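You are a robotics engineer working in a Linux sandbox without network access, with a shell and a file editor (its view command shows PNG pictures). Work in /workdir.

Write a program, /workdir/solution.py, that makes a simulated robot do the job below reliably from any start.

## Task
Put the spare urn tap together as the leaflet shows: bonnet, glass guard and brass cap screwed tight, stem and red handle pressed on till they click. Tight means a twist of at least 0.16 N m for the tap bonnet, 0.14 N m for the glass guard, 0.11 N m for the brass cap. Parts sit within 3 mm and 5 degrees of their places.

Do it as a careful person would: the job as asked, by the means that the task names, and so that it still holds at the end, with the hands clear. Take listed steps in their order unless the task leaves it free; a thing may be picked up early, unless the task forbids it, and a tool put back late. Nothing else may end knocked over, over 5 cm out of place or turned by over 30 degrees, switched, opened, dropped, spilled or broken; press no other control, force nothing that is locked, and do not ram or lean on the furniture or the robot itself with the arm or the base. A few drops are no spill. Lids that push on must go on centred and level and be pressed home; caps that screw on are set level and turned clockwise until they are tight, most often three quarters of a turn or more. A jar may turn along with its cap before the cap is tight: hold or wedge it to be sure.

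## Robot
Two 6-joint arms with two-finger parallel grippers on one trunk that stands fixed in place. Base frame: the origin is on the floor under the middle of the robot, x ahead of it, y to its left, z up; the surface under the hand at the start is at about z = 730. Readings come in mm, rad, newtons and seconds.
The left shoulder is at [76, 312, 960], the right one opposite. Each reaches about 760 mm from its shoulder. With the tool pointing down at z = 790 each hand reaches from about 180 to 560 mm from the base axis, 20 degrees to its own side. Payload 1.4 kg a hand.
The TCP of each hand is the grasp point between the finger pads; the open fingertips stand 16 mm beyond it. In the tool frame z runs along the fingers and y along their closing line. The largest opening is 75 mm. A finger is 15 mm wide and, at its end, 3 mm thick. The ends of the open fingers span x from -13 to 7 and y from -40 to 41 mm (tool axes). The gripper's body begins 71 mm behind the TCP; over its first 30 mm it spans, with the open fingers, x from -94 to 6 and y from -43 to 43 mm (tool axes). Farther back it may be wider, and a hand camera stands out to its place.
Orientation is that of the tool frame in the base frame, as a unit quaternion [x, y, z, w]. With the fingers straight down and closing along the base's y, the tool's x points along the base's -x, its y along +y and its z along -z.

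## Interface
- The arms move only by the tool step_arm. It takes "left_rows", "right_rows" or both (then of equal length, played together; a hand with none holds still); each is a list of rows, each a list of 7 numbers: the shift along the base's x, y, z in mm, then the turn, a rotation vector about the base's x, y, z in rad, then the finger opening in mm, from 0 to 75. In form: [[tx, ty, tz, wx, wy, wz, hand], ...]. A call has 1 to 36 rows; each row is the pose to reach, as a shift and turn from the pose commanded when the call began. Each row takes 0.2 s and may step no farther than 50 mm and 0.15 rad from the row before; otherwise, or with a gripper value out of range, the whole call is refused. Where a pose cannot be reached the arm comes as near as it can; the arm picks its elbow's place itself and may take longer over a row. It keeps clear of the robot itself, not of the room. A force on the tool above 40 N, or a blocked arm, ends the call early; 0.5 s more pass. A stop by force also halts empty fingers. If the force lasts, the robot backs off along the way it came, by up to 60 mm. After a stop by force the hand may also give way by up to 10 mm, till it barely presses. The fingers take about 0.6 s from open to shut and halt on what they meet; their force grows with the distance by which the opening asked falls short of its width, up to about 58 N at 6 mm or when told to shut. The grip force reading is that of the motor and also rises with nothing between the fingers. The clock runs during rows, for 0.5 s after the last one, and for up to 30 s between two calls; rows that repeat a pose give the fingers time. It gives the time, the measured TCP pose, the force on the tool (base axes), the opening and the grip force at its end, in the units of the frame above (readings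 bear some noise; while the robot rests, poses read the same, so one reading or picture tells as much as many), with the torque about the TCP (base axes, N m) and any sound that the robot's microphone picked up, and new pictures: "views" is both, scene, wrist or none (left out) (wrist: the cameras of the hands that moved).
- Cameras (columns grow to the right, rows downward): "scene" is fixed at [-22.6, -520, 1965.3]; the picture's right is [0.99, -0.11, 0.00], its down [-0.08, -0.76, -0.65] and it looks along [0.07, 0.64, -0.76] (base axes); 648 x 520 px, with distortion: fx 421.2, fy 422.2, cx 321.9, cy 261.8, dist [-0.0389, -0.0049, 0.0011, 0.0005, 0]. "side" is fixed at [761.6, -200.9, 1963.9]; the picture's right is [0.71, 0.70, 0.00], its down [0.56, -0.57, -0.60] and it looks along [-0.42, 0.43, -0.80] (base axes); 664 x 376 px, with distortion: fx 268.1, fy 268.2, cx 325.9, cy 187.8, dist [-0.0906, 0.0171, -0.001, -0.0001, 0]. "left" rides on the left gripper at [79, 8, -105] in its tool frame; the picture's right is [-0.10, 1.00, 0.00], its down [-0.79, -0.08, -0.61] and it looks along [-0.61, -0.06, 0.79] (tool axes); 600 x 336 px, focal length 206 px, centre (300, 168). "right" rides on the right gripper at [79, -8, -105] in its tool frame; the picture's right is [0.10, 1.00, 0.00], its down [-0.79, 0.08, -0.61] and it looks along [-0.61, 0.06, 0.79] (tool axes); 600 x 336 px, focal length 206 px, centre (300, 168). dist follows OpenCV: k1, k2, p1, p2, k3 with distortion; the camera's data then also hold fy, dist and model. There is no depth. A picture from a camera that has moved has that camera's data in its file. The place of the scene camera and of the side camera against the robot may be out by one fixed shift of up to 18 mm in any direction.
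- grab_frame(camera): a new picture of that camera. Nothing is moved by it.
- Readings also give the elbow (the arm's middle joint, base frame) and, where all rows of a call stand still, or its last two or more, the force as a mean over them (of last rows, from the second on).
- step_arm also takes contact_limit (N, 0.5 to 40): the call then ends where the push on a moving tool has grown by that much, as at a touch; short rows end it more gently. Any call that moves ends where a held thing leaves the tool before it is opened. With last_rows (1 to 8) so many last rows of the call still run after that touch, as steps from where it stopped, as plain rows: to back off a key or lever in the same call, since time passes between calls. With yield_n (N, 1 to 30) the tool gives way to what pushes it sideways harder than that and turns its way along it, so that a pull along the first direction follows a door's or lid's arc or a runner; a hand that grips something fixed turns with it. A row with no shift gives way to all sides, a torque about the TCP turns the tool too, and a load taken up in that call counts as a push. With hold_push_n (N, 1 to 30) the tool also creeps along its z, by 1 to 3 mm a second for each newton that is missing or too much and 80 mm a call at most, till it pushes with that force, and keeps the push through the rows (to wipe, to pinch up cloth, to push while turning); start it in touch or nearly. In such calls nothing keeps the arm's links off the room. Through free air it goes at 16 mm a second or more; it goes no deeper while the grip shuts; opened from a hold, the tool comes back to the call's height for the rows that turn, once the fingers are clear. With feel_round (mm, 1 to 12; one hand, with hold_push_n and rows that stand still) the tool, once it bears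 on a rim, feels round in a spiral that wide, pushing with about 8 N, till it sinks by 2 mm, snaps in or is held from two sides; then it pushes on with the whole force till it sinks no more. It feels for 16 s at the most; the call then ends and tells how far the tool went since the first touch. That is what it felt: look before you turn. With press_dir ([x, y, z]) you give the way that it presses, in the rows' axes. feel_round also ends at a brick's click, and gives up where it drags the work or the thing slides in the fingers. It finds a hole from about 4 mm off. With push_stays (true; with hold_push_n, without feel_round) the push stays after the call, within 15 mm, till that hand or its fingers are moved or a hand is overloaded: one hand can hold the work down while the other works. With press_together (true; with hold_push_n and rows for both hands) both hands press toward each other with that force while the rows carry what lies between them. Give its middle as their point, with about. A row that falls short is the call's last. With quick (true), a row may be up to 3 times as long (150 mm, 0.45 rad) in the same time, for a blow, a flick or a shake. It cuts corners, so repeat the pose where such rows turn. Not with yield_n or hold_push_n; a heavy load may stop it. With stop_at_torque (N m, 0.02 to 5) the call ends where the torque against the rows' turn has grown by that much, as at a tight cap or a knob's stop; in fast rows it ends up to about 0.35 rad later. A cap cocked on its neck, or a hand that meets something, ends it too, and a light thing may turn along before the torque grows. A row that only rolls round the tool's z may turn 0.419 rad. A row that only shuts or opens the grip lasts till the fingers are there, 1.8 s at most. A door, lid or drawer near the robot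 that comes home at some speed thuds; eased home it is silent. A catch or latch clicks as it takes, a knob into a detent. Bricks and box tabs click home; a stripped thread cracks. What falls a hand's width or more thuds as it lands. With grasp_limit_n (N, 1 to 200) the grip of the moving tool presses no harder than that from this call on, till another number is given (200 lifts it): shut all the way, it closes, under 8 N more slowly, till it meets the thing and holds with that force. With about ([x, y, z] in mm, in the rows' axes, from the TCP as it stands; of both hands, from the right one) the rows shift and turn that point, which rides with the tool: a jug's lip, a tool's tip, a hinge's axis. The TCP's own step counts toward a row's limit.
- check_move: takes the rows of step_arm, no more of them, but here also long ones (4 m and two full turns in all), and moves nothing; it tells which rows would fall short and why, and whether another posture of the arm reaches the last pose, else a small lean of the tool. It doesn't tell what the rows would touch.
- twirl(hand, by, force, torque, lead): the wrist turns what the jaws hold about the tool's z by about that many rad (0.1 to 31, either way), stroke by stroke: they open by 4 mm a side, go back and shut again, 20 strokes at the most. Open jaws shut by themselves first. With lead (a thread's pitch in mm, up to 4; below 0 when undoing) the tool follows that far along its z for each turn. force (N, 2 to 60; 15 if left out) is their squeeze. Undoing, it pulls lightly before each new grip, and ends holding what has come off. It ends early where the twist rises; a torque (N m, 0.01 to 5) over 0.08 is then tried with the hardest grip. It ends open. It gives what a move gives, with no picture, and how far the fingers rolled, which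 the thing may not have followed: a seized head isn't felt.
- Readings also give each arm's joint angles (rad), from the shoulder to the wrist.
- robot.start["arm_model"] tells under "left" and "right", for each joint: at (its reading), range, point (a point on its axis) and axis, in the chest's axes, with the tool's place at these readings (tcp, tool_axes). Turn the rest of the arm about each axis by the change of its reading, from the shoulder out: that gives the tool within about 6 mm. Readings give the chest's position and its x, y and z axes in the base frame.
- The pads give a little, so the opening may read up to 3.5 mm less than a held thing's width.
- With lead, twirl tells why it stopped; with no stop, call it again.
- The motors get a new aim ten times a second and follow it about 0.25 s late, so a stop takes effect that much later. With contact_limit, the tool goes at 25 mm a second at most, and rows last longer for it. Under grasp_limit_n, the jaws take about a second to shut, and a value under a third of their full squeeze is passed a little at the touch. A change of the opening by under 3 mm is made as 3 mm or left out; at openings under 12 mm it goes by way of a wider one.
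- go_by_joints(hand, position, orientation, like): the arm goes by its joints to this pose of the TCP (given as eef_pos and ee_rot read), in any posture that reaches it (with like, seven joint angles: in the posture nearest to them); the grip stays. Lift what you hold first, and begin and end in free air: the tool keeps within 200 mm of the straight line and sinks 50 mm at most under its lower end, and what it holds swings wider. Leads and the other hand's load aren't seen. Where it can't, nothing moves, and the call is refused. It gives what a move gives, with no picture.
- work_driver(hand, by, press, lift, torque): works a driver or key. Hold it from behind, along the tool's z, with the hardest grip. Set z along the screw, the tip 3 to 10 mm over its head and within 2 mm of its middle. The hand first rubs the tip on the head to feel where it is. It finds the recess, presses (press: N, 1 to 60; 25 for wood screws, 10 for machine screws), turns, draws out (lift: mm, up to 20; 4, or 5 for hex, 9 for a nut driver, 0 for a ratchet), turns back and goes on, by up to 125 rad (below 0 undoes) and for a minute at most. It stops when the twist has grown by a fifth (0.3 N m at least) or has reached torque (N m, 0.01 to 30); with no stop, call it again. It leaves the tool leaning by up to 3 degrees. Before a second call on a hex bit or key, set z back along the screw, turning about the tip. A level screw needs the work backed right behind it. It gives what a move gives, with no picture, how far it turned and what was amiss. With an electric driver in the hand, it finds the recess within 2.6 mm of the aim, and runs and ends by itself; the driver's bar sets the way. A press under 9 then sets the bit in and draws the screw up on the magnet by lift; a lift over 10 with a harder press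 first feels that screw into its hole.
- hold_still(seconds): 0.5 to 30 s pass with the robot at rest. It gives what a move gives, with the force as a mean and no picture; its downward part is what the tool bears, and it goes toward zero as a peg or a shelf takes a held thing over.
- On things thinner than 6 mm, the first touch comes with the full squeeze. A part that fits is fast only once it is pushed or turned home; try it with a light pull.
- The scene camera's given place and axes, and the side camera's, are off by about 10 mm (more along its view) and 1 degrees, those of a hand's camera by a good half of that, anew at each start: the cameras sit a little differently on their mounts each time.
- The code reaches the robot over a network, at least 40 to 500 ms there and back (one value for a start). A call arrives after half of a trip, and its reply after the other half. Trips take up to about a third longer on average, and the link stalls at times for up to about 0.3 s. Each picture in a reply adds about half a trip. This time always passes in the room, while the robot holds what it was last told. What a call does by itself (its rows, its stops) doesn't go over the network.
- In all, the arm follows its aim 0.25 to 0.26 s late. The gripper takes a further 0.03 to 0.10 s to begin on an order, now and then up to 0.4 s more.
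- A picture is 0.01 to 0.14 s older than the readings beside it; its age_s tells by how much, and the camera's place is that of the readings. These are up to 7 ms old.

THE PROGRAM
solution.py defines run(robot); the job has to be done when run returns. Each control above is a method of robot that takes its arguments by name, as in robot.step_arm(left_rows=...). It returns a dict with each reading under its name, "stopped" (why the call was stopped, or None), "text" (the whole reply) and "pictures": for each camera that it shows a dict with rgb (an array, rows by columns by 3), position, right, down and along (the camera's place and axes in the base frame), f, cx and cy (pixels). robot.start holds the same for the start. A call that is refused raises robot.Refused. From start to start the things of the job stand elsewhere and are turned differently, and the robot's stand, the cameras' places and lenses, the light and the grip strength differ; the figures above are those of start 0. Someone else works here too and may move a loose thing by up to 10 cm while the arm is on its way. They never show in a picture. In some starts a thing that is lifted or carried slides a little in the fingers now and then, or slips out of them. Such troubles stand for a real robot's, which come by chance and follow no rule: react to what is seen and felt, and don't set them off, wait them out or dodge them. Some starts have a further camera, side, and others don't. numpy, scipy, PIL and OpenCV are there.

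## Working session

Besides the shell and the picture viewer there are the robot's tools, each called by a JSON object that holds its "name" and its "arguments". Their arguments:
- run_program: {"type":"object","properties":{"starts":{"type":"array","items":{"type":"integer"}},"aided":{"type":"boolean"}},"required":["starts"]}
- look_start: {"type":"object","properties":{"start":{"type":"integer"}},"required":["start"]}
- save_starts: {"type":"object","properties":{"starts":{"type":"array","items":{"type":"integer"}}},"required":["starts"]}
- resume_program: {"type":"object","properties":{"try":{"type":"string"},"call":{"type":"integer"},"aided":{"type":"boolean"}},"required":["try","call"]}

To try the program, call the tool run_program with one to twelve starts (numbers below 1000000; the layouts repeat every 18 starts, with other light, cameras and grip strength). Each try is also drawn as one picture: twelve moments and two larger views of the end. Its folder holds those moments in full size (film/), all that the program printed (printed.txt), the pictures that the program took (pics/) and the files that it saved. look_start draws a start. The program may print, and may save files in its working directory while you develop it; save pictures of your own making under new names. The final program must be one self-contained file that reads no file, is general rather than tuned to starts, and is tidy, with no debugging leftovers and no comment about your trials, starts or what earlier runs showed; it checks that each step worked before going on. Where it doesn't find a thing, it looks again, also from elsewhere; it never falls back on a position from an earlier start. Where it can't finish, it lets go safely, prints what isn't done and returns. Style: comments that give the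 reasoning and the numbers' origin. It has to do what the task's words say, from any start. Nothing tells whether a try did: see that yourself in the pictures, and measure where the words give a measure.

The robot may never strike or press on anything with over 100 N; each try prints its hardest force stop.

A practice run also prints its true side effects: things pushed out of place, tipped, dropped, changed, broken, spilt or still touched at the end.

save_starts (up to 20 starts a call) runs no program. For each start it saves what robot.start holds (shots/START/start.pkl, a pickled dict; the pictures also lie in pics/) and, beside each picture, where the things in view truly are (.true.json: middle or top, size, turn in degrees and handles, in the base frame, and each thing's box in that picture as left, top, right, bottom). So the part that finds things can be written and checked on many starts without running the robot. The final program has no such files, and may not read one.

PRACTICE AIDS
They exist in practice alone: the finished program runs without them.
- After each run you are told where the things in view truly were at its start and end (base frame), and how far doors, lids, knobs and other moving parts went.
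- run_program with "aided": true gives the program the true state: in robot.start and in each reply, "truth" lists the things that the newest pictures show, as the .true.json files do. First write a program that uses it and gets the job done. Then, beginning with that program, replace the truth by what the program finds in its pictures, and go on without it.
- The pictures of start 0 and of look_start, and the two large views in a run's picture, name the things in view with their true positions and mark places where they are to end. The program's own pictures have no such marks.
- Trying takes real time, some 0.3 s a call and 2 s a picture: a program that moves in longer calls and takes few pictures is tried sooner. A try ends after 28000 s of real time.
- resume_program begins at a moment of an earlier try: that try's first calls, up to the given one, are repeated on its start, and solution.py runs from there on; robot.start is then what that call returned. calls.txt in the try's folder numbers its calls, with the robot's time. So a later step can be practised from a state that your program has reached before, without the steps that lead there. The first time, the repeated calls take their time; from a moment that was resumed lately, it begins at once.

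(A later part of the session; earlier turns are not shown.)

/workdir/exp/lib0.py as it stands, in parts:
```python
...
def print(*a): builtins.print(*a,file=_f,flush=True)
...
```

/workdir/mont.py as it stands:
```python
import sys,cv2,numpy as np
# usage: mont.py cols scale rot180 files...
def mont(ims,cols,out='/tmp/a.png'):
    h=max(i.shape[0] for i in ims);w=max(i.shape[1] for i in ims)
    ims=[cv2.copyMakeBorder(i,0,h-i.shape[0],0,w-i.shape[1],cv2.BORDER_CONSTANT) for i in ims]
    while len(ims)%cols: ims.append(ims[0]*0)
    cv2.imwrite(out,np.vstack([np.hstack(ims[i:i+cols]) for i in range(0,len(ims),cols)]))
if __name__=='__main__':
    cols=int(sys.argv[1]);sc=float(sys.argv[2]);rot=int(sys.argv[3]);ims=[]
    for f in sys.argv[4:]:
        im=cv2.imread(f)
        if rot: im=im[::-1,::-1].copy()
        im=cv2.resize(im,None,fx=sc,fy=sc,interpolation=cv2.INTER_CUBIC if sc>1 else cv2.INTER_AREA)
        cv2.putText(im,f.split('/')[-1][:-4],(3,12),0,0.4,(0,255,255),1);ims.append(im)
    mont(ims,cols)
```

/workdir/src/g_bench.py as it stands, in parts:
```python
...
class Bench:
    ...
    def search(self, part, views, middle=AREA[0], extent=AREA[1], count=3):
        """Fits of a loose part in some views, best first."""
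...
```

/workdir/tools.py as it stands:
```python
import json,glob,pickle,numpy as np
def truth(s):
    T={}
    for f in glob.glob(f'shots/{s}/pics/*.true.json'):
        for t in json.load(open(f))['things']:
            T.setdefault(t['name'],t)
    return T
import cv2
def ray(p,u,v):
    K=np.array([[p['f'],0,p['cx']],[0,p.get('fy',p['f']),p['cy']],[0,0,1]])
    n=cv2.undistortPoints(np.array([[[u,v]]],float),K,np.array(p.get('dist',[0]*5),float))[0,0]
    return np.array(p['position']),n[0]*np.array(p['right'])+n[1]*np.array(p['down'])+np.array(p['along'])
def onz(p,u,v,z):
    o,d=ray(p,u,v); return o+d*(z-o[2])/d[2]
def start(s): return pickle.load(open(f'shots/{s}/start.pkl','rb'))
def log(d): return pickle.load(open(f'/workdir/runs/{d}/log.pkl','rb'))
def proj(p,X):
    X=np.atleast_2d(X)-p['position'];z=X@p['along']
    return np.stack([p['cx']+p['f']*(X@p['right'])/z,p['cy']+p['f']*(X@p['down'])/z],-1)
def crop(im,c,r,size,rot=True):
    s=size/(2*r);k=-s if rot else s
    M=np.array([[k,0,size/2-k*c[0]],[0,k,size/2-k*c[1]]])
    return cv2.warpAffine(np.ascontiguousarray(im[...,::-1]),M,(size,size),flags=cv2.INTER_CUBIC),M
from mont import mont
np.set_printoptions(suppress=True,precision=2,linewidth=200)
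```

{"name": "run_program", "arguments": {"starts": [3,5,8], "aided": true}}

```text
start 3: the program ran to its end; ended at 443 s after 247 calls; force stops 0; side effects: none; picture: runs/008_start3/film.png
truly, at the start (base frame, mm): tap service stand middle [511.0, 105.0, 776.0], turned 24.0 degrees; silicone seat middle [559.0, 245.0, 752.0], turned -73.0 degrees; rubber bush middle [523.0, -130.0, 745.0], turned -70.0 degrees; sight glass tube middle [523.0, -190.0, 783.0], turned -90.0 degrees; tap stem middle [532.0, 347.0, 745.0], turned -157.0 degrees; tap bonnet middle [661.0, 279.0, 758.0], turned 31.0 degrees; red tap handle middle [481.0, 352.0, 745.0], turned 123.0 degrees; glass guard middle [666.0, -88.0, 750.0], turned 154.0 degrees; brass cap middle [616.0, -196.0, 746.0], turned -145.0 degrees; first tap parts board middle [568.0, 300.0, 740.0], turned -90.0 degrees
truly, at the end (base frame, mm): tap service stand middle [511.0, 105.0, 776.0], turned 24.0 degrees; silicone seat middle [526.0, 70.0, 810.0], turned -98.0 degrees; tap spring middle [581.0, 376.0, 746.0], turned 133.0 degrees; rubber bush middle [523.0, -130.0, 745.0], turned -70.0 degrees; sight glass tube middle [523.0, -190.0, 783.0], turned -89.0 degrees; tap stem middle [532.0, 389.0, 745.0], turned -171.0 degrees; tap bonnet middle [651.0, 303.0, 758.0], turned 23.0 degrees; red tap handle middle [483.0, 400.0, 745.0], turned 115.0 degrees; glass guard middle [664.0, -86.0, 750.0], turned 153.0 degrees; brass cap middle [616.0, -196.0, 746.0], turned -145.0 degrees; first tap parts board middle [562.0, 337.0, 740.0], turned -98.0 degrees; second tap parts board middle [568.0, -150.0, 744.0], turned -90.0 degrees; tap leaflet middle [852.0, 378.0, 863.0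], turned -81.0 degrees
Traceback (most recent call last):
  File "solution.py", line 1643, in run
    try: main(Spy(robot))
         ~~~~^^^^^^^^^^^^
  File "solution.py", line 1713, in main
    st=STEPS[1];pl,g,T=fetch(b,st);f=Fitting(b,st,g,T);f.approach();ok=f.enter(0,st.home);say('entered',ok,f.height);f.watch()
                       ~~~~~^^^^^^
  File "solution.py", line 1705, in fetch
    raise Trouble('no')
<run_path>.Trouble: no

start 5: the program ran to its end; ended at 400 s after 221 calls; force stops 0; side effects: none; picture: runs/008_start5/film.png
truly, at the start (base frame, mm): tap service stand middle [514.0, 127.0, 776.0], turned 130.0 degrees; silicone seat middle [510.0, 397.0, 752.0], turned -143.0 degrees; tap spring middle [470.0, 439.0, 738.0], turned 168.0 degrees; rubber bush middle [542.0, -144.0, 745.0], turned 34.0 degrees; sight glass tube middle [478.0, -137.0, 783.0], turned -89.0 degrees; tap stem middle [491.0, 269.0, 745.0], turned 25.0 degrees; tap bonnet middle [411.0, 389.0, 755.0], turned -126.0 degrees; red tap handle middle [571.0, 348.0, 745.0], turned -91.0 degrees; glass guard middle [438.0, -127.0, 750.0], turned -32.0 degrees; brass cap middle [454.0, -52.0, 746.0], turned -99.0 degrees; first tap parts board middle [521.0, 337.0, 740.0], turned -91.0 degrees; second tap parts board middle [522.0, -96.0, 744.0], turned -89.0 degrees
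truly, at the end (base frame, mm): tap service stand middle [514.0, 127.0, 776.0], turned 130.0 degrees; silicone seat middle [543.0, 152.0, 810.0], turned 163.0 degrees; rubber bush middle [542.0, -144.0, 745.0], turned 34.0 degrees; sight glass tube middle [478.0, -137.0, 783.0], turned -89.0 degrees; tap stem middle [505.0, 226.0, 740.0], turned 149.0 degrees; tap bonnet middle [405.0, 376.0, 755.0], turned -140.0 degrees; red tap handle middle [569.0, 330.0, 745.0], turned -88.0 degrees; glass guard middle [438.0, -127.0, 750.0], turned -32.0 degrees; brass cap middle [454.0, -52.0, 746.0], turned -99.0 degrees; first tap parts board middle [519.0, 316.0, 740.0], turned -88.0 degrees; tap leaflet middle [775.0, 472.0, 863.0], turned -90.0 degrees; second tap parts board middle [522.0, -96.0, 744.0], turned -89.0 degrees
Traceback (most recent call last):
  File "solution.py", line 1643, in run
    try: main(Spy(robot))
         ~~~~^^^^^^^^^^^^
  File "solution.py", line 1713, in main
    st=STEPS[1];pl,g,T=fetch(b,st);f=Fitting(b,st,g,T);f.approach();ok=f.enter(0,st.home);say('entered',ok,f.height);f.watch()
                       ~~~~~^^^^^^
  File "solution.py", line 1705, in fetch
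    raise Trouble('no')
<run_path>.Trouble: no

start 8: the program ran to its end; ended at 390 s after 230 calls; force stops 0; side effects: tap guard on the floor; picture: runs/008_start8/film.png
truly, at the start (base frame, mm): tap service stand middle [516.0, 39.0, 776.0], turned -2.0 degrees; silicone seat middle [491.0, 360.0, 741.0], turned -179.0 degrees; tap spring middle [427.0, 298.0, 746.0], turned 77.0 degrees; rubber bush middle [473.0, -137.0, 745.0], turned 77.0 degrees; sight glass tube middle [473.0, -240.0, 783.0], turned -90.0 degrees; tap stem middle [411.0, 328.0, 737.0], turned -45.0 degrees; tap bonnet middle [577.0, 327.0, 758.0], turned 84.0 degrees; red tap handle middle [481.0, 256.0, 745.0], turned 38.0 degrees; glass guard middle [607.0, -267.0, 751.0], turned -42.0 degrees; brass cap middle [561.0, -191.0, 746.0], turned -78.0 degrees; second tap parts board middle [518.0, -200.0, 744.0], turned -90.0 degrees; first tap parts board middle [518.0, 250.0, 740.0], turned -90.0 degrees
truly, at the end (base frame, mm): tap service stand middle [516.0, 39.0, 776.0], turned -2.0 degrees; silicone seat middle [514.0, 2.0, 810.0], turned -166.0 degrees; rubber bush middle [472.0, -135.0, 745.0], turned 76.0 degrees; sight glass tube middle [471.0, -237.0, 783.0], turned -83.0 degrees; tap bonnet middle [582.0, 326.0, 758.0], turned 83.0 degrees; red tap handle middle [485.0, 256.0, 745.0], turned 37.0 degrees; glass guard middle [-88.0, -1349.0, 14.0], turned -87.0 degrees; brass cap middle [559.0, -190.0, 746.0], turned -79.0 degrees; second tap parts board middle [516.0, -198.0, 744.0], turned -91.0 degrees; first tap parts board middle [521.0, 250.0, 740.0], turned -91.0 degrees
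```

```bash
cd /workdir && cut -c1-260 runs/008_start3/out.txt | sed -n '52,135p'
```

```text
  #72 t116 step l (1, [0.6, -0.1, 0.8, 0.0, -0.0, 0.0, 31.7])  p [611.9 259.9 764.8] F [-4.8  0.7 -0.3] T [-0.05 -0.01  0.  ] op 32.0 0.0   lag [-0.1  0.8 -0.2 -0.1  0.1 -0.1]
  #73 t117 step l (1, [0.7, 0.3, 0.6, 0.0, -0.0, -0.0, 31.7])  p [614.  259.7 767.1] F [-0.5  0.1  0. ] T [ 0.05 -0.02 -0.02] op 32.0 0.0   lag [ 1.4  0.4  1.6 -0.3 -0.1 -0. ]
  #74 t119 step l (1, [0.0, 0.0, 0.0, 0.0, 0.0, 0.0, 0.0]) {'grasp_limit_n': 12} p [613.1 259.7 766.5] F [-1.   0.1 -0.2] T [ 0.01 -0.03  0.02] op 19.8 9.8   lag [0.5 0.4 1.  0.1 0.1 0.2]
  #75 t120 step l (5, [0.5, 0.4, 35.9, 0.0, 0.0, 0.0, 0.0])  p [612.5 260.6 798.9] F [ 1.6  0.6 -1.2] T [ 0.01 -0.03 -0.03] op 19.8 10.0   lag [-0.6  0.8 -2.5 -0.1  0.2 -0. ]
    sight l seat sup0.42 seen0.58  moved [ 2.  -0.3  2.9  0.1  0.6  0. ] err [-0.4  0.7 -0.2] tilt3:0 z56
fit cost 1.3250352601603412 leave 4.787916739889208
  #77 t123 step l (9, [-89.5, -188.2, 61.5, -0.0, -0.0, -0.5, 0.0])  p [522.4  72.5 861.4] F [ 2.5 -1.5 -0.1] T [-0.01 -0.01  0.03] op 19.8 10.3   lag [-1.2  0.9 -1.5  0.2  0.5  0.2]
    sight l seat sup0.52 seen0.57  moved [ 0.7 -0.5 -0.3  0.1  0.4 -0. ] err [-0.5  0.6 -1.4] tilt1:2 z119
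  #79 t124 step l (1, [-0.6, 0.6, -9.5, 0.0, -0.0, 0.0, 0.0])  p [522.2  72.1 854.5] F [ 3.9 -2.5  0.9] T [ 0.08  0.05 -0.02] op 19.8 10.6   lag [-0.8 -0.1  1.   0.2  0.5  0. ]
  #80 t125 step r (1, [0.0, 0.0, 0.0, 0.0, 0.0, 0.0, 0.0]) {'grasp_limit_n': 200} p [ 272.3 -375.4  928.9] F [-0.3 -0.4 -0.3] T [-0.01  0.02 -0.06] op 0.0 37.0   lag [ 0.6  1.3 -0.2  0.  -0.4 -0.2]
  #81 t130 step r (18, [119.0, 410.3, -47.7, 0.7, -0.8, 1.3, 0.0])  p [390.4  32.8 882.8] F [-1.2 -1.5 -0.3] T [-0.02  0.05 -0.04] op 0.0 37.5   lag [-0.3 -0.8  1.4 -0.3  0.2 -0.5]
    sight l seat sup0.56 seen0.57  moved [ 0.7 -0.6 -0.2 -0.2 -0.  -0. ] err [ 0.6 -0.3 -2.4] tilt0:2 z112
    sight r seat sup0.42 seen0.56  moved [-0.3  0.2  0.2 -0.3 -0.2 -0. ] err [ 0.3 -0.1 -2.3] tilt0:2 z112
  #84 t131 step l (1, [-0.0, -0.2, -2.8, 0.0, -0.0, -0.0, 0.0])  p [522.4  72.8 851.9] F [ 1.6 -0.8  1.2] T [0.03 0.02 0.02] op 19.8 10.0   lag [-0.6  0.8  1.2  0.   0.4  0.2]
  #85 t132 step l (1, [-0.3, -0.9, -3.7, 0.0, -0.0, -0.0, 0.0])  p [522.   71.4 848.8] F [-0.9  0.6  0.4] T [-0.02  0.04 -0.02] op 19.8 9.8   lag [-0.7  0.3  1.8  0.2  0.3  0.2]
  #86 t133 step l (1, [0.0, 0.4, -3.4, -0.0, 0.0, -0.0, 0.0])  p [522.4  71.2 845.3] F [-0.6  0.3  1.6] T [ 0.    0.07 -0.02] op 19.8 10.3   lag [-0.3 -0.3  1.7  0.2  0.3  0.3]
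  #87 t133 step l (1, [-0.4, 0.4, -2.6, 0.0, 0.0, -0.0, 0.0])  p [521.5  71.5 842.8] F [ 0.4 -0.7  1.5] T [ 0.01  0.02 -0.01] op 19.8 10.4   lag [-0.8 -0.4  1.8  0.1  0.2  0.4]
    sight l seat sup0.54 seen0.42  moved [-0.1  0.1 -0.2  0.3  0.3  0. ] err [ 0.2 -0.2 -2.4] tilt0:2 z101
    sight r seat sup0.37 seen0.31  moved [-0.   0.   0.1 -0.1 -0.1 -0. ] err [ 0.3 -0.2 -2.4] tilt0:2 z101
  #90 t135 step l (1, [-0.0, -0.5, -1.9, -0.0, -0.0, -0.0, 0.0])  p [521.7  72.4 839.8] F [ 1.2 -0.8  1. ] T [-0.02  0.02  0.01] op 19.8 10.3   lag [-0.6  0.9  0.8  0.1  0.2  0.2]
  #91 t136 step l (1, [-0.2, -1.4, 1.0, -0.0, 0.0, 0.0, 0.0])  p [522.8  70.2 841.5] F [-3.9  2.8  0.4] T [ 0.    0.   -0.02] op 19.8 10.2   lag [ 0.8  0.1  1.4 -0.  -0.  -0.1]
  #92 t136 step l (1, [-1.3, 0.9, -0.7, 0.0, 0.0, 0.0, 0.0])  p [520.9  70.6 838.7] F [-3.2  2.6  0. ] T [-0.01 -0.02 -0.04] op 19.8 10.6   lag [ 0.2 -0.4 -0.7 -0.  -0.  -0.2]
  #93 t137 step l (1, [0.6, 0.5, -0.0, -0.0, 0.0, 0.0, 0.0])  p [521.2  71.1 838.8] F [-0.2  0.1  0.1] T [-0.02  0.   -0.04] op 19.8 10.4   lag [-0.1 -0.4 -0.6 -0.1  0.  -0.3]
  #94 t138 step l (1, [0.1, 0.0, -1.4, 0.0, -0.0, 0.0, 0.0])  p [520.8  71.  838.2] F [ 1.7 -1.  -0.2] T [-0.03  0.01 -0.04] op 19.8 9.8   lag [-0.6 -0.5  0.2 -0.1  0.1 -0.3]
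  #95 t139 step l (1, [0.6, 0.1, -2.3, 0.0, -0.0, 0.0, 0.0])  p [520.9  71.8 837.1] F [0.4 0.9 1.2] T [ 0.04  0.06 -0.06] op 19.8 9.9   lag [-1.2  0.1  1.4 -0.   0.4 -0.2]
  #96 t140 step l (1, [0.6, -0.6, -2.6, -0.0, -0.0, -0.0, 0.0])  p [521.2  71.  834.5] F [-3.8  1.3 -0.1] T [ 0.01  0.   -0.02] op 19.8 10.0   lag [-1.5 -0.   1.4  0.   0.7 -0.1]
entered True 90.386709035546 90.40770777836174
    sight l seat sup0.49 seen0.18  moved [ 0.  -0.  -0.   0.2  0.2  0. ] err [ 0.9  0.3 -2.8] tilt1:2 z93
    sight r seat sup0.34 seen0.14 BAD moved [0. 0. 0. 0. 0. 0.] err [ 1.   0.2 -2.8] tilt1:2 z93
  #99 t141 step l (1, [0.0, 0.0, 0.0, 0.0, 0.0, 0.0, 31.7]) {'grasp_limit_n': 200} p [522.2  70.4 834.4] F [ 1.1 -0.8  0.5] T [0.01 0.02 0.01] op 31.7 0.1   lag [-0.5 -0.6  1.3  0.1  0.2 -0.2]
  #100 t143 step l (5, [-19.5, 12.6, 39.7, 0.0, 0.0, -0.0, 31.7])  p [503.5  82.6 871.7] F [ 5.3 -2.2 -0.8] T [-0.06 -0.01 -0.02] op 31.7 0.0   lag [ 0.3 -1.1 -1.1  0.  -0.   0.2]
    sight l seat sup0.00 seen0.00 BAD moved [0. 0. 0. 0. 0. 0.] err [ 0.2  0.3 -9. ] tilt0:0 z80
    sight r seat sup0.00 seen0.00 BAD moved [0. 0. 0. 0. 0. 0.] err [ 0.2  0.3 -9. ] tilt0:0 z80
CHECKPOINT seat call 102
  #103 t148 step l (18, [51.0, 271.0, -48.1, -0.1, 0.2, 1.9, 31.7])  p [555.1 354.4 825.7] F [-6.3 -0.3  0.4] T [-0.08  0.   -0.03] op 31.7 0.1   lag [ 0.9 -0.3  1.  -0.3 -0.1 -0.3]
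  #104 t149 step l (2, [-1.5, 18.3, -32.3, 0.0, -0.0, 0.1, 31.7])  p [553.4 372.7 794.6] F [ 0.8 -0.1  0.9] T [-0.05  0.06 -0.01] op 31.7 0.0   lag [ 0.7 -0.2  2.2 -0.1 -0.1 -0.2]
  #106 t154 step l (18, [-26.7, -46.8, -1.8, -0.2, 0.1, -1.9, 31.7])  p [524.2 327.1 789.1] F [ 6.6  0.9 -1.4] T [0.01 0.03 0.03] op 31.7 0.0   lag [-1.8  0.9 -1.5  0.2  0.4  0.4]
  #107 t155 step l (5, [11.6, -10.8, -0.7, -0.0, -0.1, -0.4, 31.7])  p [537.2 316.4 789.5] F [-4.9 -0.9  0.1] T [ 0.04 -0.04  0.07] op 31.7 0.0   lag [-0.4  1.1 -0.4  0.1  0.   0.3]
    sight l stem sup0.54 seen0.95  moved [ 0.1  0.5 -0.6  0.8  0.2 -0.3] err [ 0.7  0.6 -1.3] tilt98:97 z15
    sight l stem sup0.54 seen0.95  moved [-0.  -0.3  0.4  0.5 -0.7  0.6] err [ 0.7  0.2 -0.9] tilt99:97 z15
located [535.7 346.1 745.2] z[-0.1  -0.98 -0.16] yaw-3.9 [ 0.7  0.2 -0.9] tilt99:97 z15
plan left alpha 59.99999999999997 [15.82  0.   23.5 ] cost 4.533298183244802 w 7.023250427937455
  #109 t162 step l (14, [-10.2, -28.2, 4.2, 1.0, 0.3, -0.7, 18.0])  p [530.4 290.4 800.3] F [2.2 2.9 5.6] T [-0.81  0.08  0.22] op 17.7 0.0   lag [ 2.9  3.2  6.2  0.8 -1.2  0.5]
  #110 t163 step l (1, [-2.9, -3.6, -6.5, -0.0, 0.0, -0.0, 18.0])  p [530.5 289.5 800. ] F [ 7.7  3.3 10.6] T [-1.57  0.25  0.4 ] op 17.7 0.1   lag [ 3.   2.7  6.2  0.9 -1.4  0. ]
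    sight l stem sup0.58 seen1.00  moved [ 0.1  0.2  0.1 -0.2 -0.6 -0.8] err [ 0.8  0.4 -0.9] tilt99:97 z15
  #112 t165 step l (3, [-0.7, 16.3, -24.6, -0.0, 0.0, -0.0, 18.0])  p [524.1 301.2 765.7] F [ 4.2 -2.2 -1.9] T [0.07 0.01 0.  ] op 17.7 0.0   lag [-2.7 -1.9 -3.5 -0.1  1.1 -0.6]
    sight l stem sup0.57 seen1.00  moved [ 0.7  1.5  0.4 -0.7 -1.6 -0.1] err [ 1.5  1.9 -0.4] tilt98:97 z15
  #114 t166 step l (1, [1.0, 3.6, -2.2, -0.0, -0.0, 0.0, 18.0])  p [524.5 304.2 761.6] F [ 2.8 -0.6 -1.2] T [ 0.08  0.02 -0.01] op 17.7 0.2   lag [-3.3 -2.4 -5.4 -0.2  1.2 -0.7]
  #115 t167 step l (1, [1.6, 4.1, -0.3, 0.0, -0.0, 0.0, 18.0])  p [526.6 307.2 761.7] F [ 2.9 -1.4 -1.1] T [-0.04  0.    0.  ] op 17.7 0.1   lag [-2.9 -3.5 -5.  -0.8  1.1 -0.4]
  #116 t168 step l (2, [0.6, 4.6, -2.6, 0.0, -0.0, -0.0, 18.0])  p [526.7 311.5 759.5] F [-1.5  0.2  0.6] T [0.02 0.01 0.04] op 17.7 0.0   lag [-3.3 -3.8 -4.6 -1.1  1.2 -0.2]
  #117 t168 step l (1, [1.5, 3.8, -2.6, 0.0, -0.0, -0.0, 18.0])  p [528.2 316.2 759. ] F [ 0.3 -2.   1.8] T [0.01 0.01 0.01] op 17.7 0.1   lag [-3.3 -2.9 -2.5 -0.1  1.1 -0.7]
  #118 t170 step l (2, [1.1, 2.6, -4.4, -0.0, -0.0, 0.0, 18.0])  p [529.8 319.7 758.2] F [-6.   0.3  5.2] T [ 0.   -0.04 -0.04] op 17.7 0.0   lag [-2.8 -2.   1.1  1.   1.1 -0.7]
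  #119 t170 step l (1, [-0.5, -1.0, -3.6, -0.0, -0.0, 0.0, 18.0])  p [530.  319.9 757.7] F [ 3.  -3.9  4.4] T [-0.01 -0.04 -0.04] op 17.7 0.1   lag [-2.1 -0.8  4.2  1.9  0.6 -0.8]
  #120 t171 step l (1, [-0.7, -1.2, -3.1, -0.0, 0.0, 0.0, 18.0])  p [529.8 319.8 756.8] F [-6.4  0.1  8.5] T [ 0.01 -0.08 -0.05] op 17.7 0.0   lag [-1.5  0.2  6.4  2.3  0.6 -0.9]
    sight l stem sup0.30 seen1.00 BAD moved [0. 0. 0. 0. 0. 0.] err [-2.5 -8.1 -0.4] tilt98:97 z15
TROUBLE the stem is not where it was
  #122 t177 step l (21, [-23.7, 35.1, 95.4, -0.2, -1.0, 1.6, 18.0])  p [504.5 352.2 838.8] F [ 1.3 -0.6 -0.3] T [0.07 0.05 0.02] op 17.7 0.0   lag [-3.1 -2.4 -7.  -0.2  0.  -1.7]
  #123 t180 step l (13, [44.0, 21.2, -54.3, -0.1, -0.5, 1.0, 18.0])  p [548.4 373.2 787.7] F [0.1 0.1 1.2] T [ 0.02  0.05 -0.06] op 17.7 0.0   lag [-3.2 -2.6 -3.7  0.8 -0.  -1.4]
  #124 t181 step l (1, [3.1, 2.4, 3.7, -0.0, 0.0, 0.0, 18.0])  p [552.3 374.8 790.5] F [-8.  -1.1  1.2] T [ 0.02 -0.05  0.02] op 17.7 0.0   lag [ 0.8 -0.8 -0.9  0.4 -0.3 -0.2]
  #126 t185 step l (18, [2.7, -52.5, -1.0, -0.0, 0.0, -1.8, 18.0])  p [553.  323.3 786.5] F [ 3.3  0.8 -1.6] T [0.04 0.04 0.01] op 17.7 0.1   lag [-1.2  0.2 -3.9 -0.   0.4  0.7]
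  #127 t186 step l (1, [1.2, -0.2, 3.9, 0.0, -0.0, -0.0, 18.0])  p [555.3 323.2 789.6] F [-3.9 -0.9 -1.3] T [ 0.03 -0.02  0.06] op 17.7 0.1   lag [ 1.1  0.1 -0.8  0.1 -0.1 -0.1]
  #129 t190 step l (10, [-45.9, -234.7, 87.2, -0.0, 0.0, -0.9, 18.0])  p [510.   87.1 877.5] F [-0.6  0.1 -1.3] T [ 0.02 -0.05  0.03] op 17.7 0.0   lag [ 1.7 -1.3 -0.1 -0.1 -0.4 -0.2]
  #131 t195 step l (16, [-50.8, 81.7, -45.3, -0.1, -0.2, 1.6, 18.0])  p [458.9 168.9 835.2] F [ 0.6 -0.7  0.4] T [ 0.04  0.06 -0.03] op 17.7 0.1   lag [ 1.4 -1.2  3.   0.2 -0.2 -0.9]
  #133 t200 step l (19, [104.6, 32.1, -45.7, 0.1, 0.3, -1.7, 18.0])  p [564.  201.3 790. ] F [-1.  -1.3  0.9] T [0.04 0.06 0.01] op 17.7 0.1   lag [ 1.9 -0.9  3.5 -0.1 -0.5 -0.3]
  #134 t201 step l (1, [-2.2, -0.2, -4.0, -0.0, 0.0, 0.0, 18.0])  p [561.4 201.2 785.1] F [-4.6  1.1  1.4] T [0.01 0.   0.01] op 17.7 0.0   lag [-0.4  0.1 -0.9  0.1  0.1 -0. ]
  #136 t206 step l (18, [-7.6, 86.0, 14.6, 0.2, 0.1, 1.9, 18.0])  p [554.3 286.4 798.5] F [ 4.1 -1.4 -0.4] T [-0.05 -0.01 -0.04] op 17.7 0.2   lag [ 0.1 -0.6 -2.1 -0.5 -0.4 -0.5]
  #137 t208 step l (7, [22.0, 37.9, 5.6, 0.1, -0.2, 0.7, 18.0])  p [576.5 324.8 805.3] F [-1.4 -0.3 -0.2] T [ 0.02 -0.01  0.01] op 17.7 0.0   lag [ 0.2 -0.1 -0.9  0.  -0.5 -0.5]
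  #139 t211 step r (9, [140.6, -137.1, -57.5, -0.6, 0.0, 0.2, 0.0])  p [ 531.4 -103.3  826.4] F [-5.9 -1.3  0.7] T [0.04 0.01 0.02] op 0.0 36.8   lag [ 0.1  0.2  2.6  0.3 -0.2 -0.5]
  #141 t216 step r (19, [35.8, 44.5, 56.9, 0.1, -0.1, -1.8, 0.0])  p [565.7 -59.2 879.5] F [3.9 1.9 1.2] T [-0.01  0.08  0.03] op 0.0 37.3   lag [-1.5 -0.2 -1.3 -0.1  0.5  0.4]
  #143 t220 step l (15, [9.6, -115.8, 34.6, -0.0, 0.0, -1.4, 18.0])  p [584.  210.2 836.6] F [ 4.7  0.3 -0.3] T [ 0.04  0.04 -0.01] op 17.7 0.0   lag [-1.8  1.1 -4.2 -0.2  0.6  0.2]
  #144 t221 step l (1, [1.8, -1.1, 4.2, 0.0, -0.0, -0.0, 18.0])  p [586.1 208.4 840.1] F [-0.3  0.8 -1.2] T [-0.02  0.02  0.03] op 17.7 0.1   lag [ 0.3 -0.7 -0.7 -0.4 -0.2 -0. ]
  #146 t225 step l (14, [-23.0, -94.3, -21.7, -0.3, -0.3, -1.3, 18.0])  p [564.6 115.2 822.1] F [-4.2 -0.3  0.3] T [ 0.04  0.02 -0.01] op 17.7 0.1   lag [ 1.8  0.4  3.1 -0.5 -0.  -0.2]
TROUBLE the stem is not in sight
  #148 t229 step l (8, [-24.7, 198.3, -28.1, 0.4, 0.1, 0.5, 18.0])  p [538.6 311.7 791.5] F [ 4.1  1.2 -0.7] T [-0.02  0.01 -0.01] op 17.7 0.0   lag [ 0.5 -1.3  0.6 -0.8  0.1 -0.6]
  #150 t233 step l (16, [27.8, 39.7, 0.3, 0.0, -0.0, 1.6, 18.0])  p [566.2 351.3 794.5] F [-2.2 -0.8  1.1] T [-0.02  0.04  0.  ] op 17.7 0.0   lag [ 0.3 -1.4  3.3  0.1 -0.6 -0.9]
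  #152 t237 step l (12, [-147.7, -223.2, 47.9, 0.0, -0.0, 0.2, 18.0])  p [418.9 127.5 843.5] F [-1.3  0.1  2.1] T [-0.03  0.05 -0.01] op 17.7 0.0   lag [ 0.6 -2.1  4.4  0.2 -0.3 -0.8]
  #153 t238 step l (1, [-0.6, 2.1, -4.4, -0.0, 0.0, 0.0, 18.0])  p [418.3 130.2 838.5] F [ 0.6 -0.4  1. ] T [ 0.02  0.05 -0.02] op 17.7 0.1   lag [ 0.   0.6 -0.6  0.3 -0.2  0.1]
  #155 t243 step l (18, [-56.3, -33.4, -9.9, -0.2, 0.0, -1.9, 18.0])  p [362.2  98.1 826.5] F [-0.2  0.3 -0.4] T [0.04 0.   0.03] op 17.7 0.0   lag [ 0.2  2.  -2.7  0.   0.5  0.8]
  #156 t245 step l (5, [1.1, -17.0, 1.9, -0.1, -0.2, -0.4, 18.0])  p [363.7  81.4 828.2] F [ 0.5  0.1 -0.6] T [0.03 0.02 0.02] op 17.7 0.1   lag [ 0.6  2.3 -2.9  0.2  0.6  0.6]
  #158 t250 step r (19, [-39.5, -29.4, -59.7, -0.1, 0.1, 1.9, 0.0])  p [527.6 -89.1 821.2] F [2.8 0.8 1. ] T [-0.03 -0.01  0.  ] op 0.0 36.4   lag [-0.  -0.7  0.1 -0.2  0.1 -0.3]
  #160 t255 step r (19, [35.2, 43.6, 57.7, 0.1, -0.1, -1.8, 0.0])  p [562.5 -45.5 878.2] F [-2.3 -0.8 -0.8] T [0.04 0.04 0.03] op 0.0 36.8   lag [-0.3 -0.6 -0.6 -0.   0.5  0.4]
  #162 t258 step l (8, [188.0, 56.1, 34.3, -0.0, 0.0, 0.0, 18.0])  p [552.5 136.5 863.3] F [-7.5  2.1 -1.2] T [ 0.02 -0.01  0.02] op 17.7 0.1   lag [ 1.4  1.3 -2.1 -0.1  0.   0.6]
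  #164 t263 step l (19, [-112.7, -15.9, -3.8, 0.3, 0.1, 2.0, 18.0])  p [437.9 120.5 858.4] F [ 1.9 -0.7  0. ] T [-0.01  0.08 -0.01] op 17.7 0.1   lag [-0.5  1.2 -3.1  0.2  0.1 -0.1]
  #165 t265 step l (5, [-2.6, 2.1, -25.1, 0.0, -0.3, 0.4, 18.0])  p [436.1 121.8 836.2] F [0.3 0.7 1.2] T [ 0.01  0.05 -0.02] op 17.7 0.1   lag [ 0.3  0.4 -0.2 -0.2  0.   0. ]
```

View /workdir/runs/008_start8/film.png

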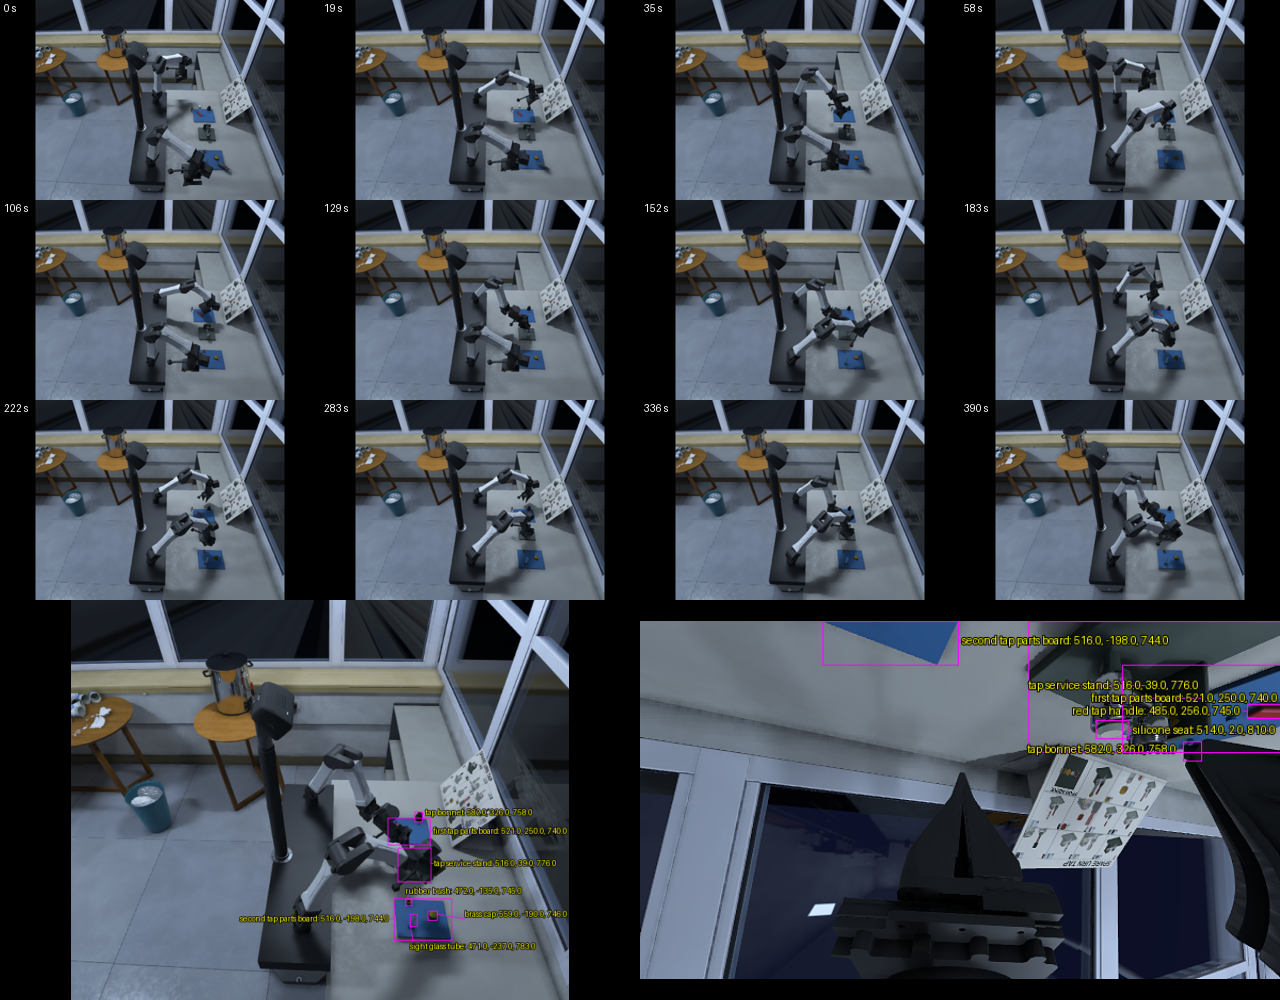

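```bash
cd /workdir && cat > exp/brief.py <<'E'
import sys,re
# brief.py run [from] [to] : log without the step lines (only those with contact / stops)
L=open(f'/workdir/runs/{sys.argv[1]}/out.txt').read().split('\n');a=int(sys.argv[2]) if len(sys.argv)>2 else 0;b=int(sys.argv[3]) if len(sys.argv)>3 else 99999;full=len(sys.argv)>4;n=0
for l in L:
    m=re.match(r'  #(\d+)',l)
    if m: n=int(m.group(1))
    if not a<=n<=b: continue
    l=re.sub(r'\[ +','[',re.sub(r' +',' ',l)).replace(' ]',']').replace('-0.0,','0,').replace(' 0.0,',' 0,').replace(', ',',')
    if m and not full:
        F=[float(x) for x in re.search(r'F \[(.*?)\]',l).group(1).split()];T=[float(x) for x in re.search(r'T \[(.*?)\]',l).group(1).split()]
        if abs(F[2])<3.5 and max(map(abs,T))<0.3 and "['" not in l and re.search(r'op \S+ \S+ (lag|$)',l): continue
    print((f'{n} ' if not m else '')+l[:230])
E
python3 exp/brief.py 008_start8 | head -70; python3 - <<'E'
from tools import *
L=log('008_start8');last=None
for i,(n,k,r) in enumerate(L):
    for t in r.get('truth',[]) or []:
        if t['name']=='glass guard' and t['centre']!=last: last=t['centre'];print(i+1,r['time_s'],last,r['right_eef_pos'])
E
```

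```text
 #38 t53 step r (5,[85.9,-7.2,0.8,0.1,-0.3,0,0.0]) p [551. -142.4 837.2] F [-4.7 -1.3 -0.7] T [0.01 0.01 -0.01] op 0.0 43.1 ['heard: thud,thud,thud'] lag [-1.7 0.7 -0.4 0.2 0.4 -0.2]
48 [('seat','[0.2 3. -0.5] tilt86:90 z11'),('stem','[-0.7 -1. -0.3] tilt95:96 z7'),('spring','[278.2 -116.8 -7.1] tilt101:0 z16'),('bonnet','[-0.8 -0. 0.9] tilt1:0 z28'),('handle','[0.3 0.5 -2.5] tilt100:95 z15'),('bush','[-1.3 -1.7 
48 CHECKPOINT survey call 48
51  sight l seat sup0.56 seen1.00 moved [-0.1 -0.3 -0.1 3.5 0.2 3.] err [-0.6 2.1 -0.7] tilt108:90 z11
51  sight l seat sup0.57 seen1.00 moved [-0. 0.2 0.7 -0.2 -1.2 -1.1] err [-0.7 2.7 0.1] tilt108:90 z11
51 located [492. 361.5 741.6] z[0.2 -0.93 -0.31] yaw12.1 [-0.7 2.7 0.1] tilt108:90 z11
51 plan left alpha 75.00000000000001 [7.19 0. 15.83] cost 4.744191213229444 w 20.669420202950484
54  sight l seat sup0.50 seen1.00 moved [0.3 -0.4 -0.3 -1.6 0.4 -3.5] err [-0.4 2.1 -0.3] tilt106:90 z11
56  sight l seat sup0.52 seen1.00 moved [-0.1 0.1 -0.2 -2.8 0.9 -3.9] err [-0.4 2.1 -0.6] tilt103:90 z11
63  sight l seat sup0.38 seen1.00 moved [-0.1 -0.2 -0. -2.1 -0.4 -3.] err [-0.7 1.9 -0.6] tilt101:90 z11
67  sight l seat sup0.34 seen0.74 moved [-0. -0.3 -1.6 -3.2 -0. -0.2] err [-1.4 1.9 -2.6] tilt98:90 z44
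67 fit cost 2.7593006929460993 leave 5.565759291864998
69  sight l seat sup0.35 seen0.74 moved [-0.4 0.1 0.4 -1.6 -3.8 -0.] err [0.3 -1.9 -0.3] tilt4:172 z122
73  sight l seat sup0.45 seen0.74 moved [-0.1 0. -0.2 0.4 0.5 -0.] err [-0.7 -0.6 0.1] tilt0:176 z113
73  sight r seat sup0.31 seen0.69 moved [0.9 -0.6 -0.3 0.3 0.9 0.] err [-0.8 -1.2 -0.3] tilt1:176 z113
80  sight l seat sup0.40 seen0.52 moved [-0. 0. 0.1 0.1 -0. 0.] err [-0.5 -0.7 -0.2] tilt0:175 z99
80  sight r seat sup0.41 seen0.49 moved [0.1 0. 0.1 -0.7 -1.3 -0.] err [-0.3 -0.7 -0.2] tilt1:175 z99
 #97 t158 step l (1,[-0.3,0,-1.2,0,0,0,0.0]) p [508.7 6.3 828.4] F [-3.1 1.5 3.8] T [0.04 0.03 0.01] op 19.4 11.2 lag [0.5 -0.5 3.4 0. -0.5 -0.1]
97 entered True 86.25131524411574 85.1423670278883
97  sight l seat sup0.31 seen0.24 moved [-0.1 0. 0.1 0.1 0.1 -0.] err [-0.2 -0.6 -0.1] tilt0:179 z87
97  sight r seat sup0.57 seen0.27 moved [0. -0. -0.1 -0.2 -0.3 0.] err [-0.2 -0.6 -0.2] tilt0:179 z87
101  sight l seat sup0.00 seen0.00 BAD moved [0. 0. 0. 0. 0. 0.] err [-0.5 -0.9 -9.] tilt0:180 z80
101  sight r seat sup0.00 seen0.00 BAD moved [0. 0. 0. 0. 0. 0.] err [-0.5 -0.9 -9.] tilt0:180 z80
101 CHECKPOINT seat call 103
119 TROUBLE the stem is not in sight
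136 TROUBLE the stem is not in sight
166 TROUBLE the stem is not in sight
170  sight l stem sup0.89 seen1.00 moved [-0.3 -0.6 0.9 4.2 0.7 1.4] err [-1.3 0.6 -1.4] tilt99:96 z7
170  sight l stem sup0.85 seen0.99 moved [-0. -0.5 -0.8 -0.5 0.3 -0.3] err [-1.4 -0.2 -2.3] tilt99:96 z7
170 located [411.1 326.6 735.9] z[-0.25 -0.96 -0.15] yaw-14.8 [-1.4 -0.2 -2.3] tilt99:96 z7
170 plan left alpha 59.99999999999997 [1.1 0. 15.] cost 5.041884328535193 w 6.902937760027168
173  sight l stem sup0.83 seen1.00 moved [-0. -0.4 -0. 0.1 0.3 -0.5] err [-1.5 -0.6 -2.3] tilt99:96 z7
175  sight l stem sup0.78 seen1.00 moved [0.2 -0. 0.3 -0.1 0.1 -0.1] err [-1.2 -0.8 -2.] tilt98:96 z7
 #181 t327 step l (1,[2.2,2.0,-3.4,0,0,0,17.9]) p [406.9 315.3 742.5] F [-6.3 -1.8 10.5] T [-0.92 -0.04 -0.38] op 17.1 0.1 lag [-4.2 -2. 2. -0.1 1.3 -0.]
 #182 t328 step l (1,[0.9,1.2,-1.3,0,0,0,17.9]) p [406.8 315.7 742.1] F [-5.6 -4.8 15.8] T [-1.79 0.02 -0.66] op 17.1 0.1 lag [-5.2 -2.8 2.9 0.2 2.2 -0.3]
 #183 t329 step l (1,[1.0,0.8,-0.9,0,0,0,17.9]) p [406.8 316.4 741.8] F [-4.6 -6.7 17.4] T [-1.79 0.33 -0.48] op 17.1 0.2 lag [-6.2 -2.8 3.5 0.2 2.3 -0.5]
183  sight l stem sup0.62 seen1.00 moved [-0.1 0.7 0.2 -0.1 0.8 0.4] err [-1.2 -0.1 -1.8] tilt98:96 z7
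 #185 t331 step l (1,[1.1,1.1,-0.2,0,0,0,17.9]) p [408.4 317.9 741.8] F [-7. -6.7 15.3] T [-1.15 0.25 -0.23] op 17.5 0.3 lag [-5.6 -2.5 3.8 0.3 2.3 -0.7]
 #186 t332 step l (1,[-0.5,-0.4,-0.3,0,0,0,17.9]) p [408.4 318.1 741.6] F [-6.7 -7. 17.5] T [-1.5 0.3 -0.33] op 17.5 0.2 lag [-5.2 -1.9 3.8 0.4 2.3 -0.9]
 #187 t333 step l (1,[-0.5,-0.6,-0.1,0,0,0,17.9]) p [408.5 317.7 741.6] F [-7.1 -4.4 16.7] T [-1.64 0.25 -0.62] op 17.1 0.1 lag [-4.6 -1.7 3.9 0.6 2.5 -1.]
 #188 t334 step l (1,[0.0,0,0,0,0,0,0.0]) {'grasp_limit_n': 25} p [409.6 317.6 741.4] F [-6.3 -3.6 16.2] T [-1.67 0.33 -0.48] op 6.8 49.0 lag [-3.5 -1.8 3.7 0.7 2.3 -0.8]
189  sight l stem sup0.84 seen0.56 moved [0.2 0.6 -1.4 4.6 -1.1 -0.3] err [1.2 0.7 30.8] tilt103:96 z7
189 fit cost 1.542491210086856 leave 5.223978670684141
193  sight l stem sup0.72 seen0.54 moved [-0.1 -0. -0.2 0.7 0.7 0.1] err [102.6 -325.8 128.2] tilt1:96 z7
197  sight l seat sup0.00 seen0.00 BAD moved [0. 0. 0. 0. 0. 0.] err [-0.5 -0.9 -9.] tilt0:180 z80
197  sight l stem sup0.75 seen0.55 moved [-0.1 0. -0.1 0.4 0.3 0.1] err [104.1 -326.1 117.] tilt1:96 z7
197  sight r seat sup0.00 seen0.00 BAD moved [0. 0. 0. 0. 0. 0.] err [-0.5 -0.9 -9.] tilt0:180 z80
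197  sight r stem sup0.18 seen0.77 BAD moved [0. 0. 0. 0. 0. 0.] err [104.1 -326.1 117.] tilt1:96 z7
 #200 t357 step l (1,[-0.2,-0.2,-2.6,0,0,0,0.0]) p [509.5 5.4 860.8] F [0.4 0.6 3.7] T [0.09 0.06 -0.04] op 6.8 50.0 lag [1.3 -0.6 1.7 0.3 -0.2 -0.1]
 #201 t358 step l (1,[-0.5,0.9,-3.8,0,0,0,0.0]) p [510.7 6.1 860.2] F [0.5 -0.2 4.1] T [0.01 0.02 0.01] op 6.8 49.4 lag [3. -0.7 4.9 -0.1 -1. 0.1]
 #202 t359 step l (2,[-1.9,0,-5.7,0,0,0,0.0]) p [511. 5.1 859.4] F [-0.8 0.5 5.1] T [0.05 0.06 0.03] op 6.8 49.4 lag [5.2 -1.7 9.8 -0.9 -2.2 0.1]
202  sight l seat sup0.00 seen0.00 BAD moved [0. 0. 0. 0. 0. 0.] err [-0.5 0.1 -9.] tilt0:178 z80
202  sight l stem sup0.73 seen0.55 moved [0.1 -0.1 0.1 -0. -0.2 0.1] err [-2.8 0.9 -0.2] tilt2:9 z123
202  sight r seat sup0.00 seen0.00 BAD moved [0. 0. 0. 0. 0. 0.] err [-0.5 0.1 -9.] tilt0:179 z80
202  sight r stem sup0.16 seen0.77 BAD moved [0. 0. 0. 0. 0. 0.] err [-2.8 0.9 -0.2] tilt2:9 z123
 #206 t363 step l (2,[-2.0,1.8,-4.5,0,0,0,0.0]) p [512.1 4.8 858.1] F [2.5 -1.3 3.6] T [-0.03 -0.02 0.02] op 6.8 49.6 lag [9.1 -4.2 15.6 -1.8 -3.3 0.3]
 #207 t364 step l (2,[-3.6,1.5,-6.5,0,0,0,0.0]) p [512.1 4.1 856.8] F [-0.9 1.6 4.7] T [-0.05 -0.12 0.02] op 6.8 49.0 lag [12.8 -6.5 20.8 -2.6 -4.4 0.3]
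 #212 t369 step l (1,[-1.2,0.6,-2.2,0,0,0,0.0]) p [509.5 6.3 859.2] F [4.8 -2.8 3.7] T [-0.15 -0.21 -0.04] op 6.8 49.2 lag [19.6 -13.3 31.1 -4.9 -6.7 0.1]
 #213 t370 step l (1,[-0.1,0,-1.9,0,0,0,0.0]) p [508.6 6.9 857.8] F [0.3 -0.1 8.2] T [-0.08 -0.03 0.02] op 6.8 49.1 lag [18.7 -12.7 31.6 -4.9 -6.6 -0.]
 #214 t371 step l (1,[0.7,-0.6,-2.4,0,0,0,0.0]) p [509.6 6.3 857.3] F [-3.9 2.4 11.8] T [-0.02 -0.02 -0.02] op 6.8 49.2 lag [19. -12.7 33.5 -5. -6.7 -0.2]
 #215 t372 step l (1,[-0.3,0,-3.8,0,0,0,0.0]) p [510.3 5.3 856.3] F [-7.6 5. 13.7] T [-0.06 0.05 0.03] op 6.8 48.7 lag [20. -13.7 36.3 -5.2 -7.2 -0.2]
215 entered False 119.11672208682307
215  sight l seat sup0.00 seen0.00 BAD moved [0. 0. 0. 0. 0. 0.] err [-0.5 0.1 -9.] tilt0:180 z80
215  sight l stem sup0.80 seen0.55 moved [0.3 -0.3 0.2 -0.5 -0.9 0.] err [-3.2 2.7 -1.6] tilt2:9 z121
215  sight r seat sup0.00 seen0.00 BAD moved [0. 0. 0. 0. 0. 0.] err [-0.5 0.1 -9.] tilt0:179 z80
215  sight r stem sup0.13 seen0.81 BAD moved [0. 0. 0. 0. 0. 0.] err [-4.2 2.7 -1.6] tilt2:9 z121
215 CHECKPOINT stem_in call 217
 #218 t375 step l (4,[-7.7,5.0,-10.9,0,0,0,0.0]) p [510.7 5.6 852.8] F [3.4 -3.2 6.9] T [-0.18 -0.3 0.03] op 6.8 49.6 lag [28.2 -18.4 43.7 -6.6 -9.5 -0.1]
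218 push 3 115.75986454192139
 #219 t377 step l (4,[-8.1,5.3,-10.4,0,0,0,0.0]) p [510.7 5.3 850.9] F [5.6 -3.7 9.4] T [-0.16 -0.26 0.02] op 6.8 49.3 lag [36.3 -24. 52.2 -8. -11.8 -0.]
1 1.5 [607.0, -267.0, 751.0] [271.0, -449.6, 963.7]
36 50.4 [523.0, -452.0, 744.0] [465.5, -135.1, 834.9]Exception ignored on flushing sys.stdout:
BrokenPipeError: [Errno 32] Broken pipe
Traceback (most recent call last):
  File "<stdin>", line 5, in <module>
KeyError: 'time_s'
```

```bash
cd /workdir && ls runs/008_start3/v*.jpg | head -24 | xargs python3 mont.py 6 0.8 0
```

```text
(no output)
```

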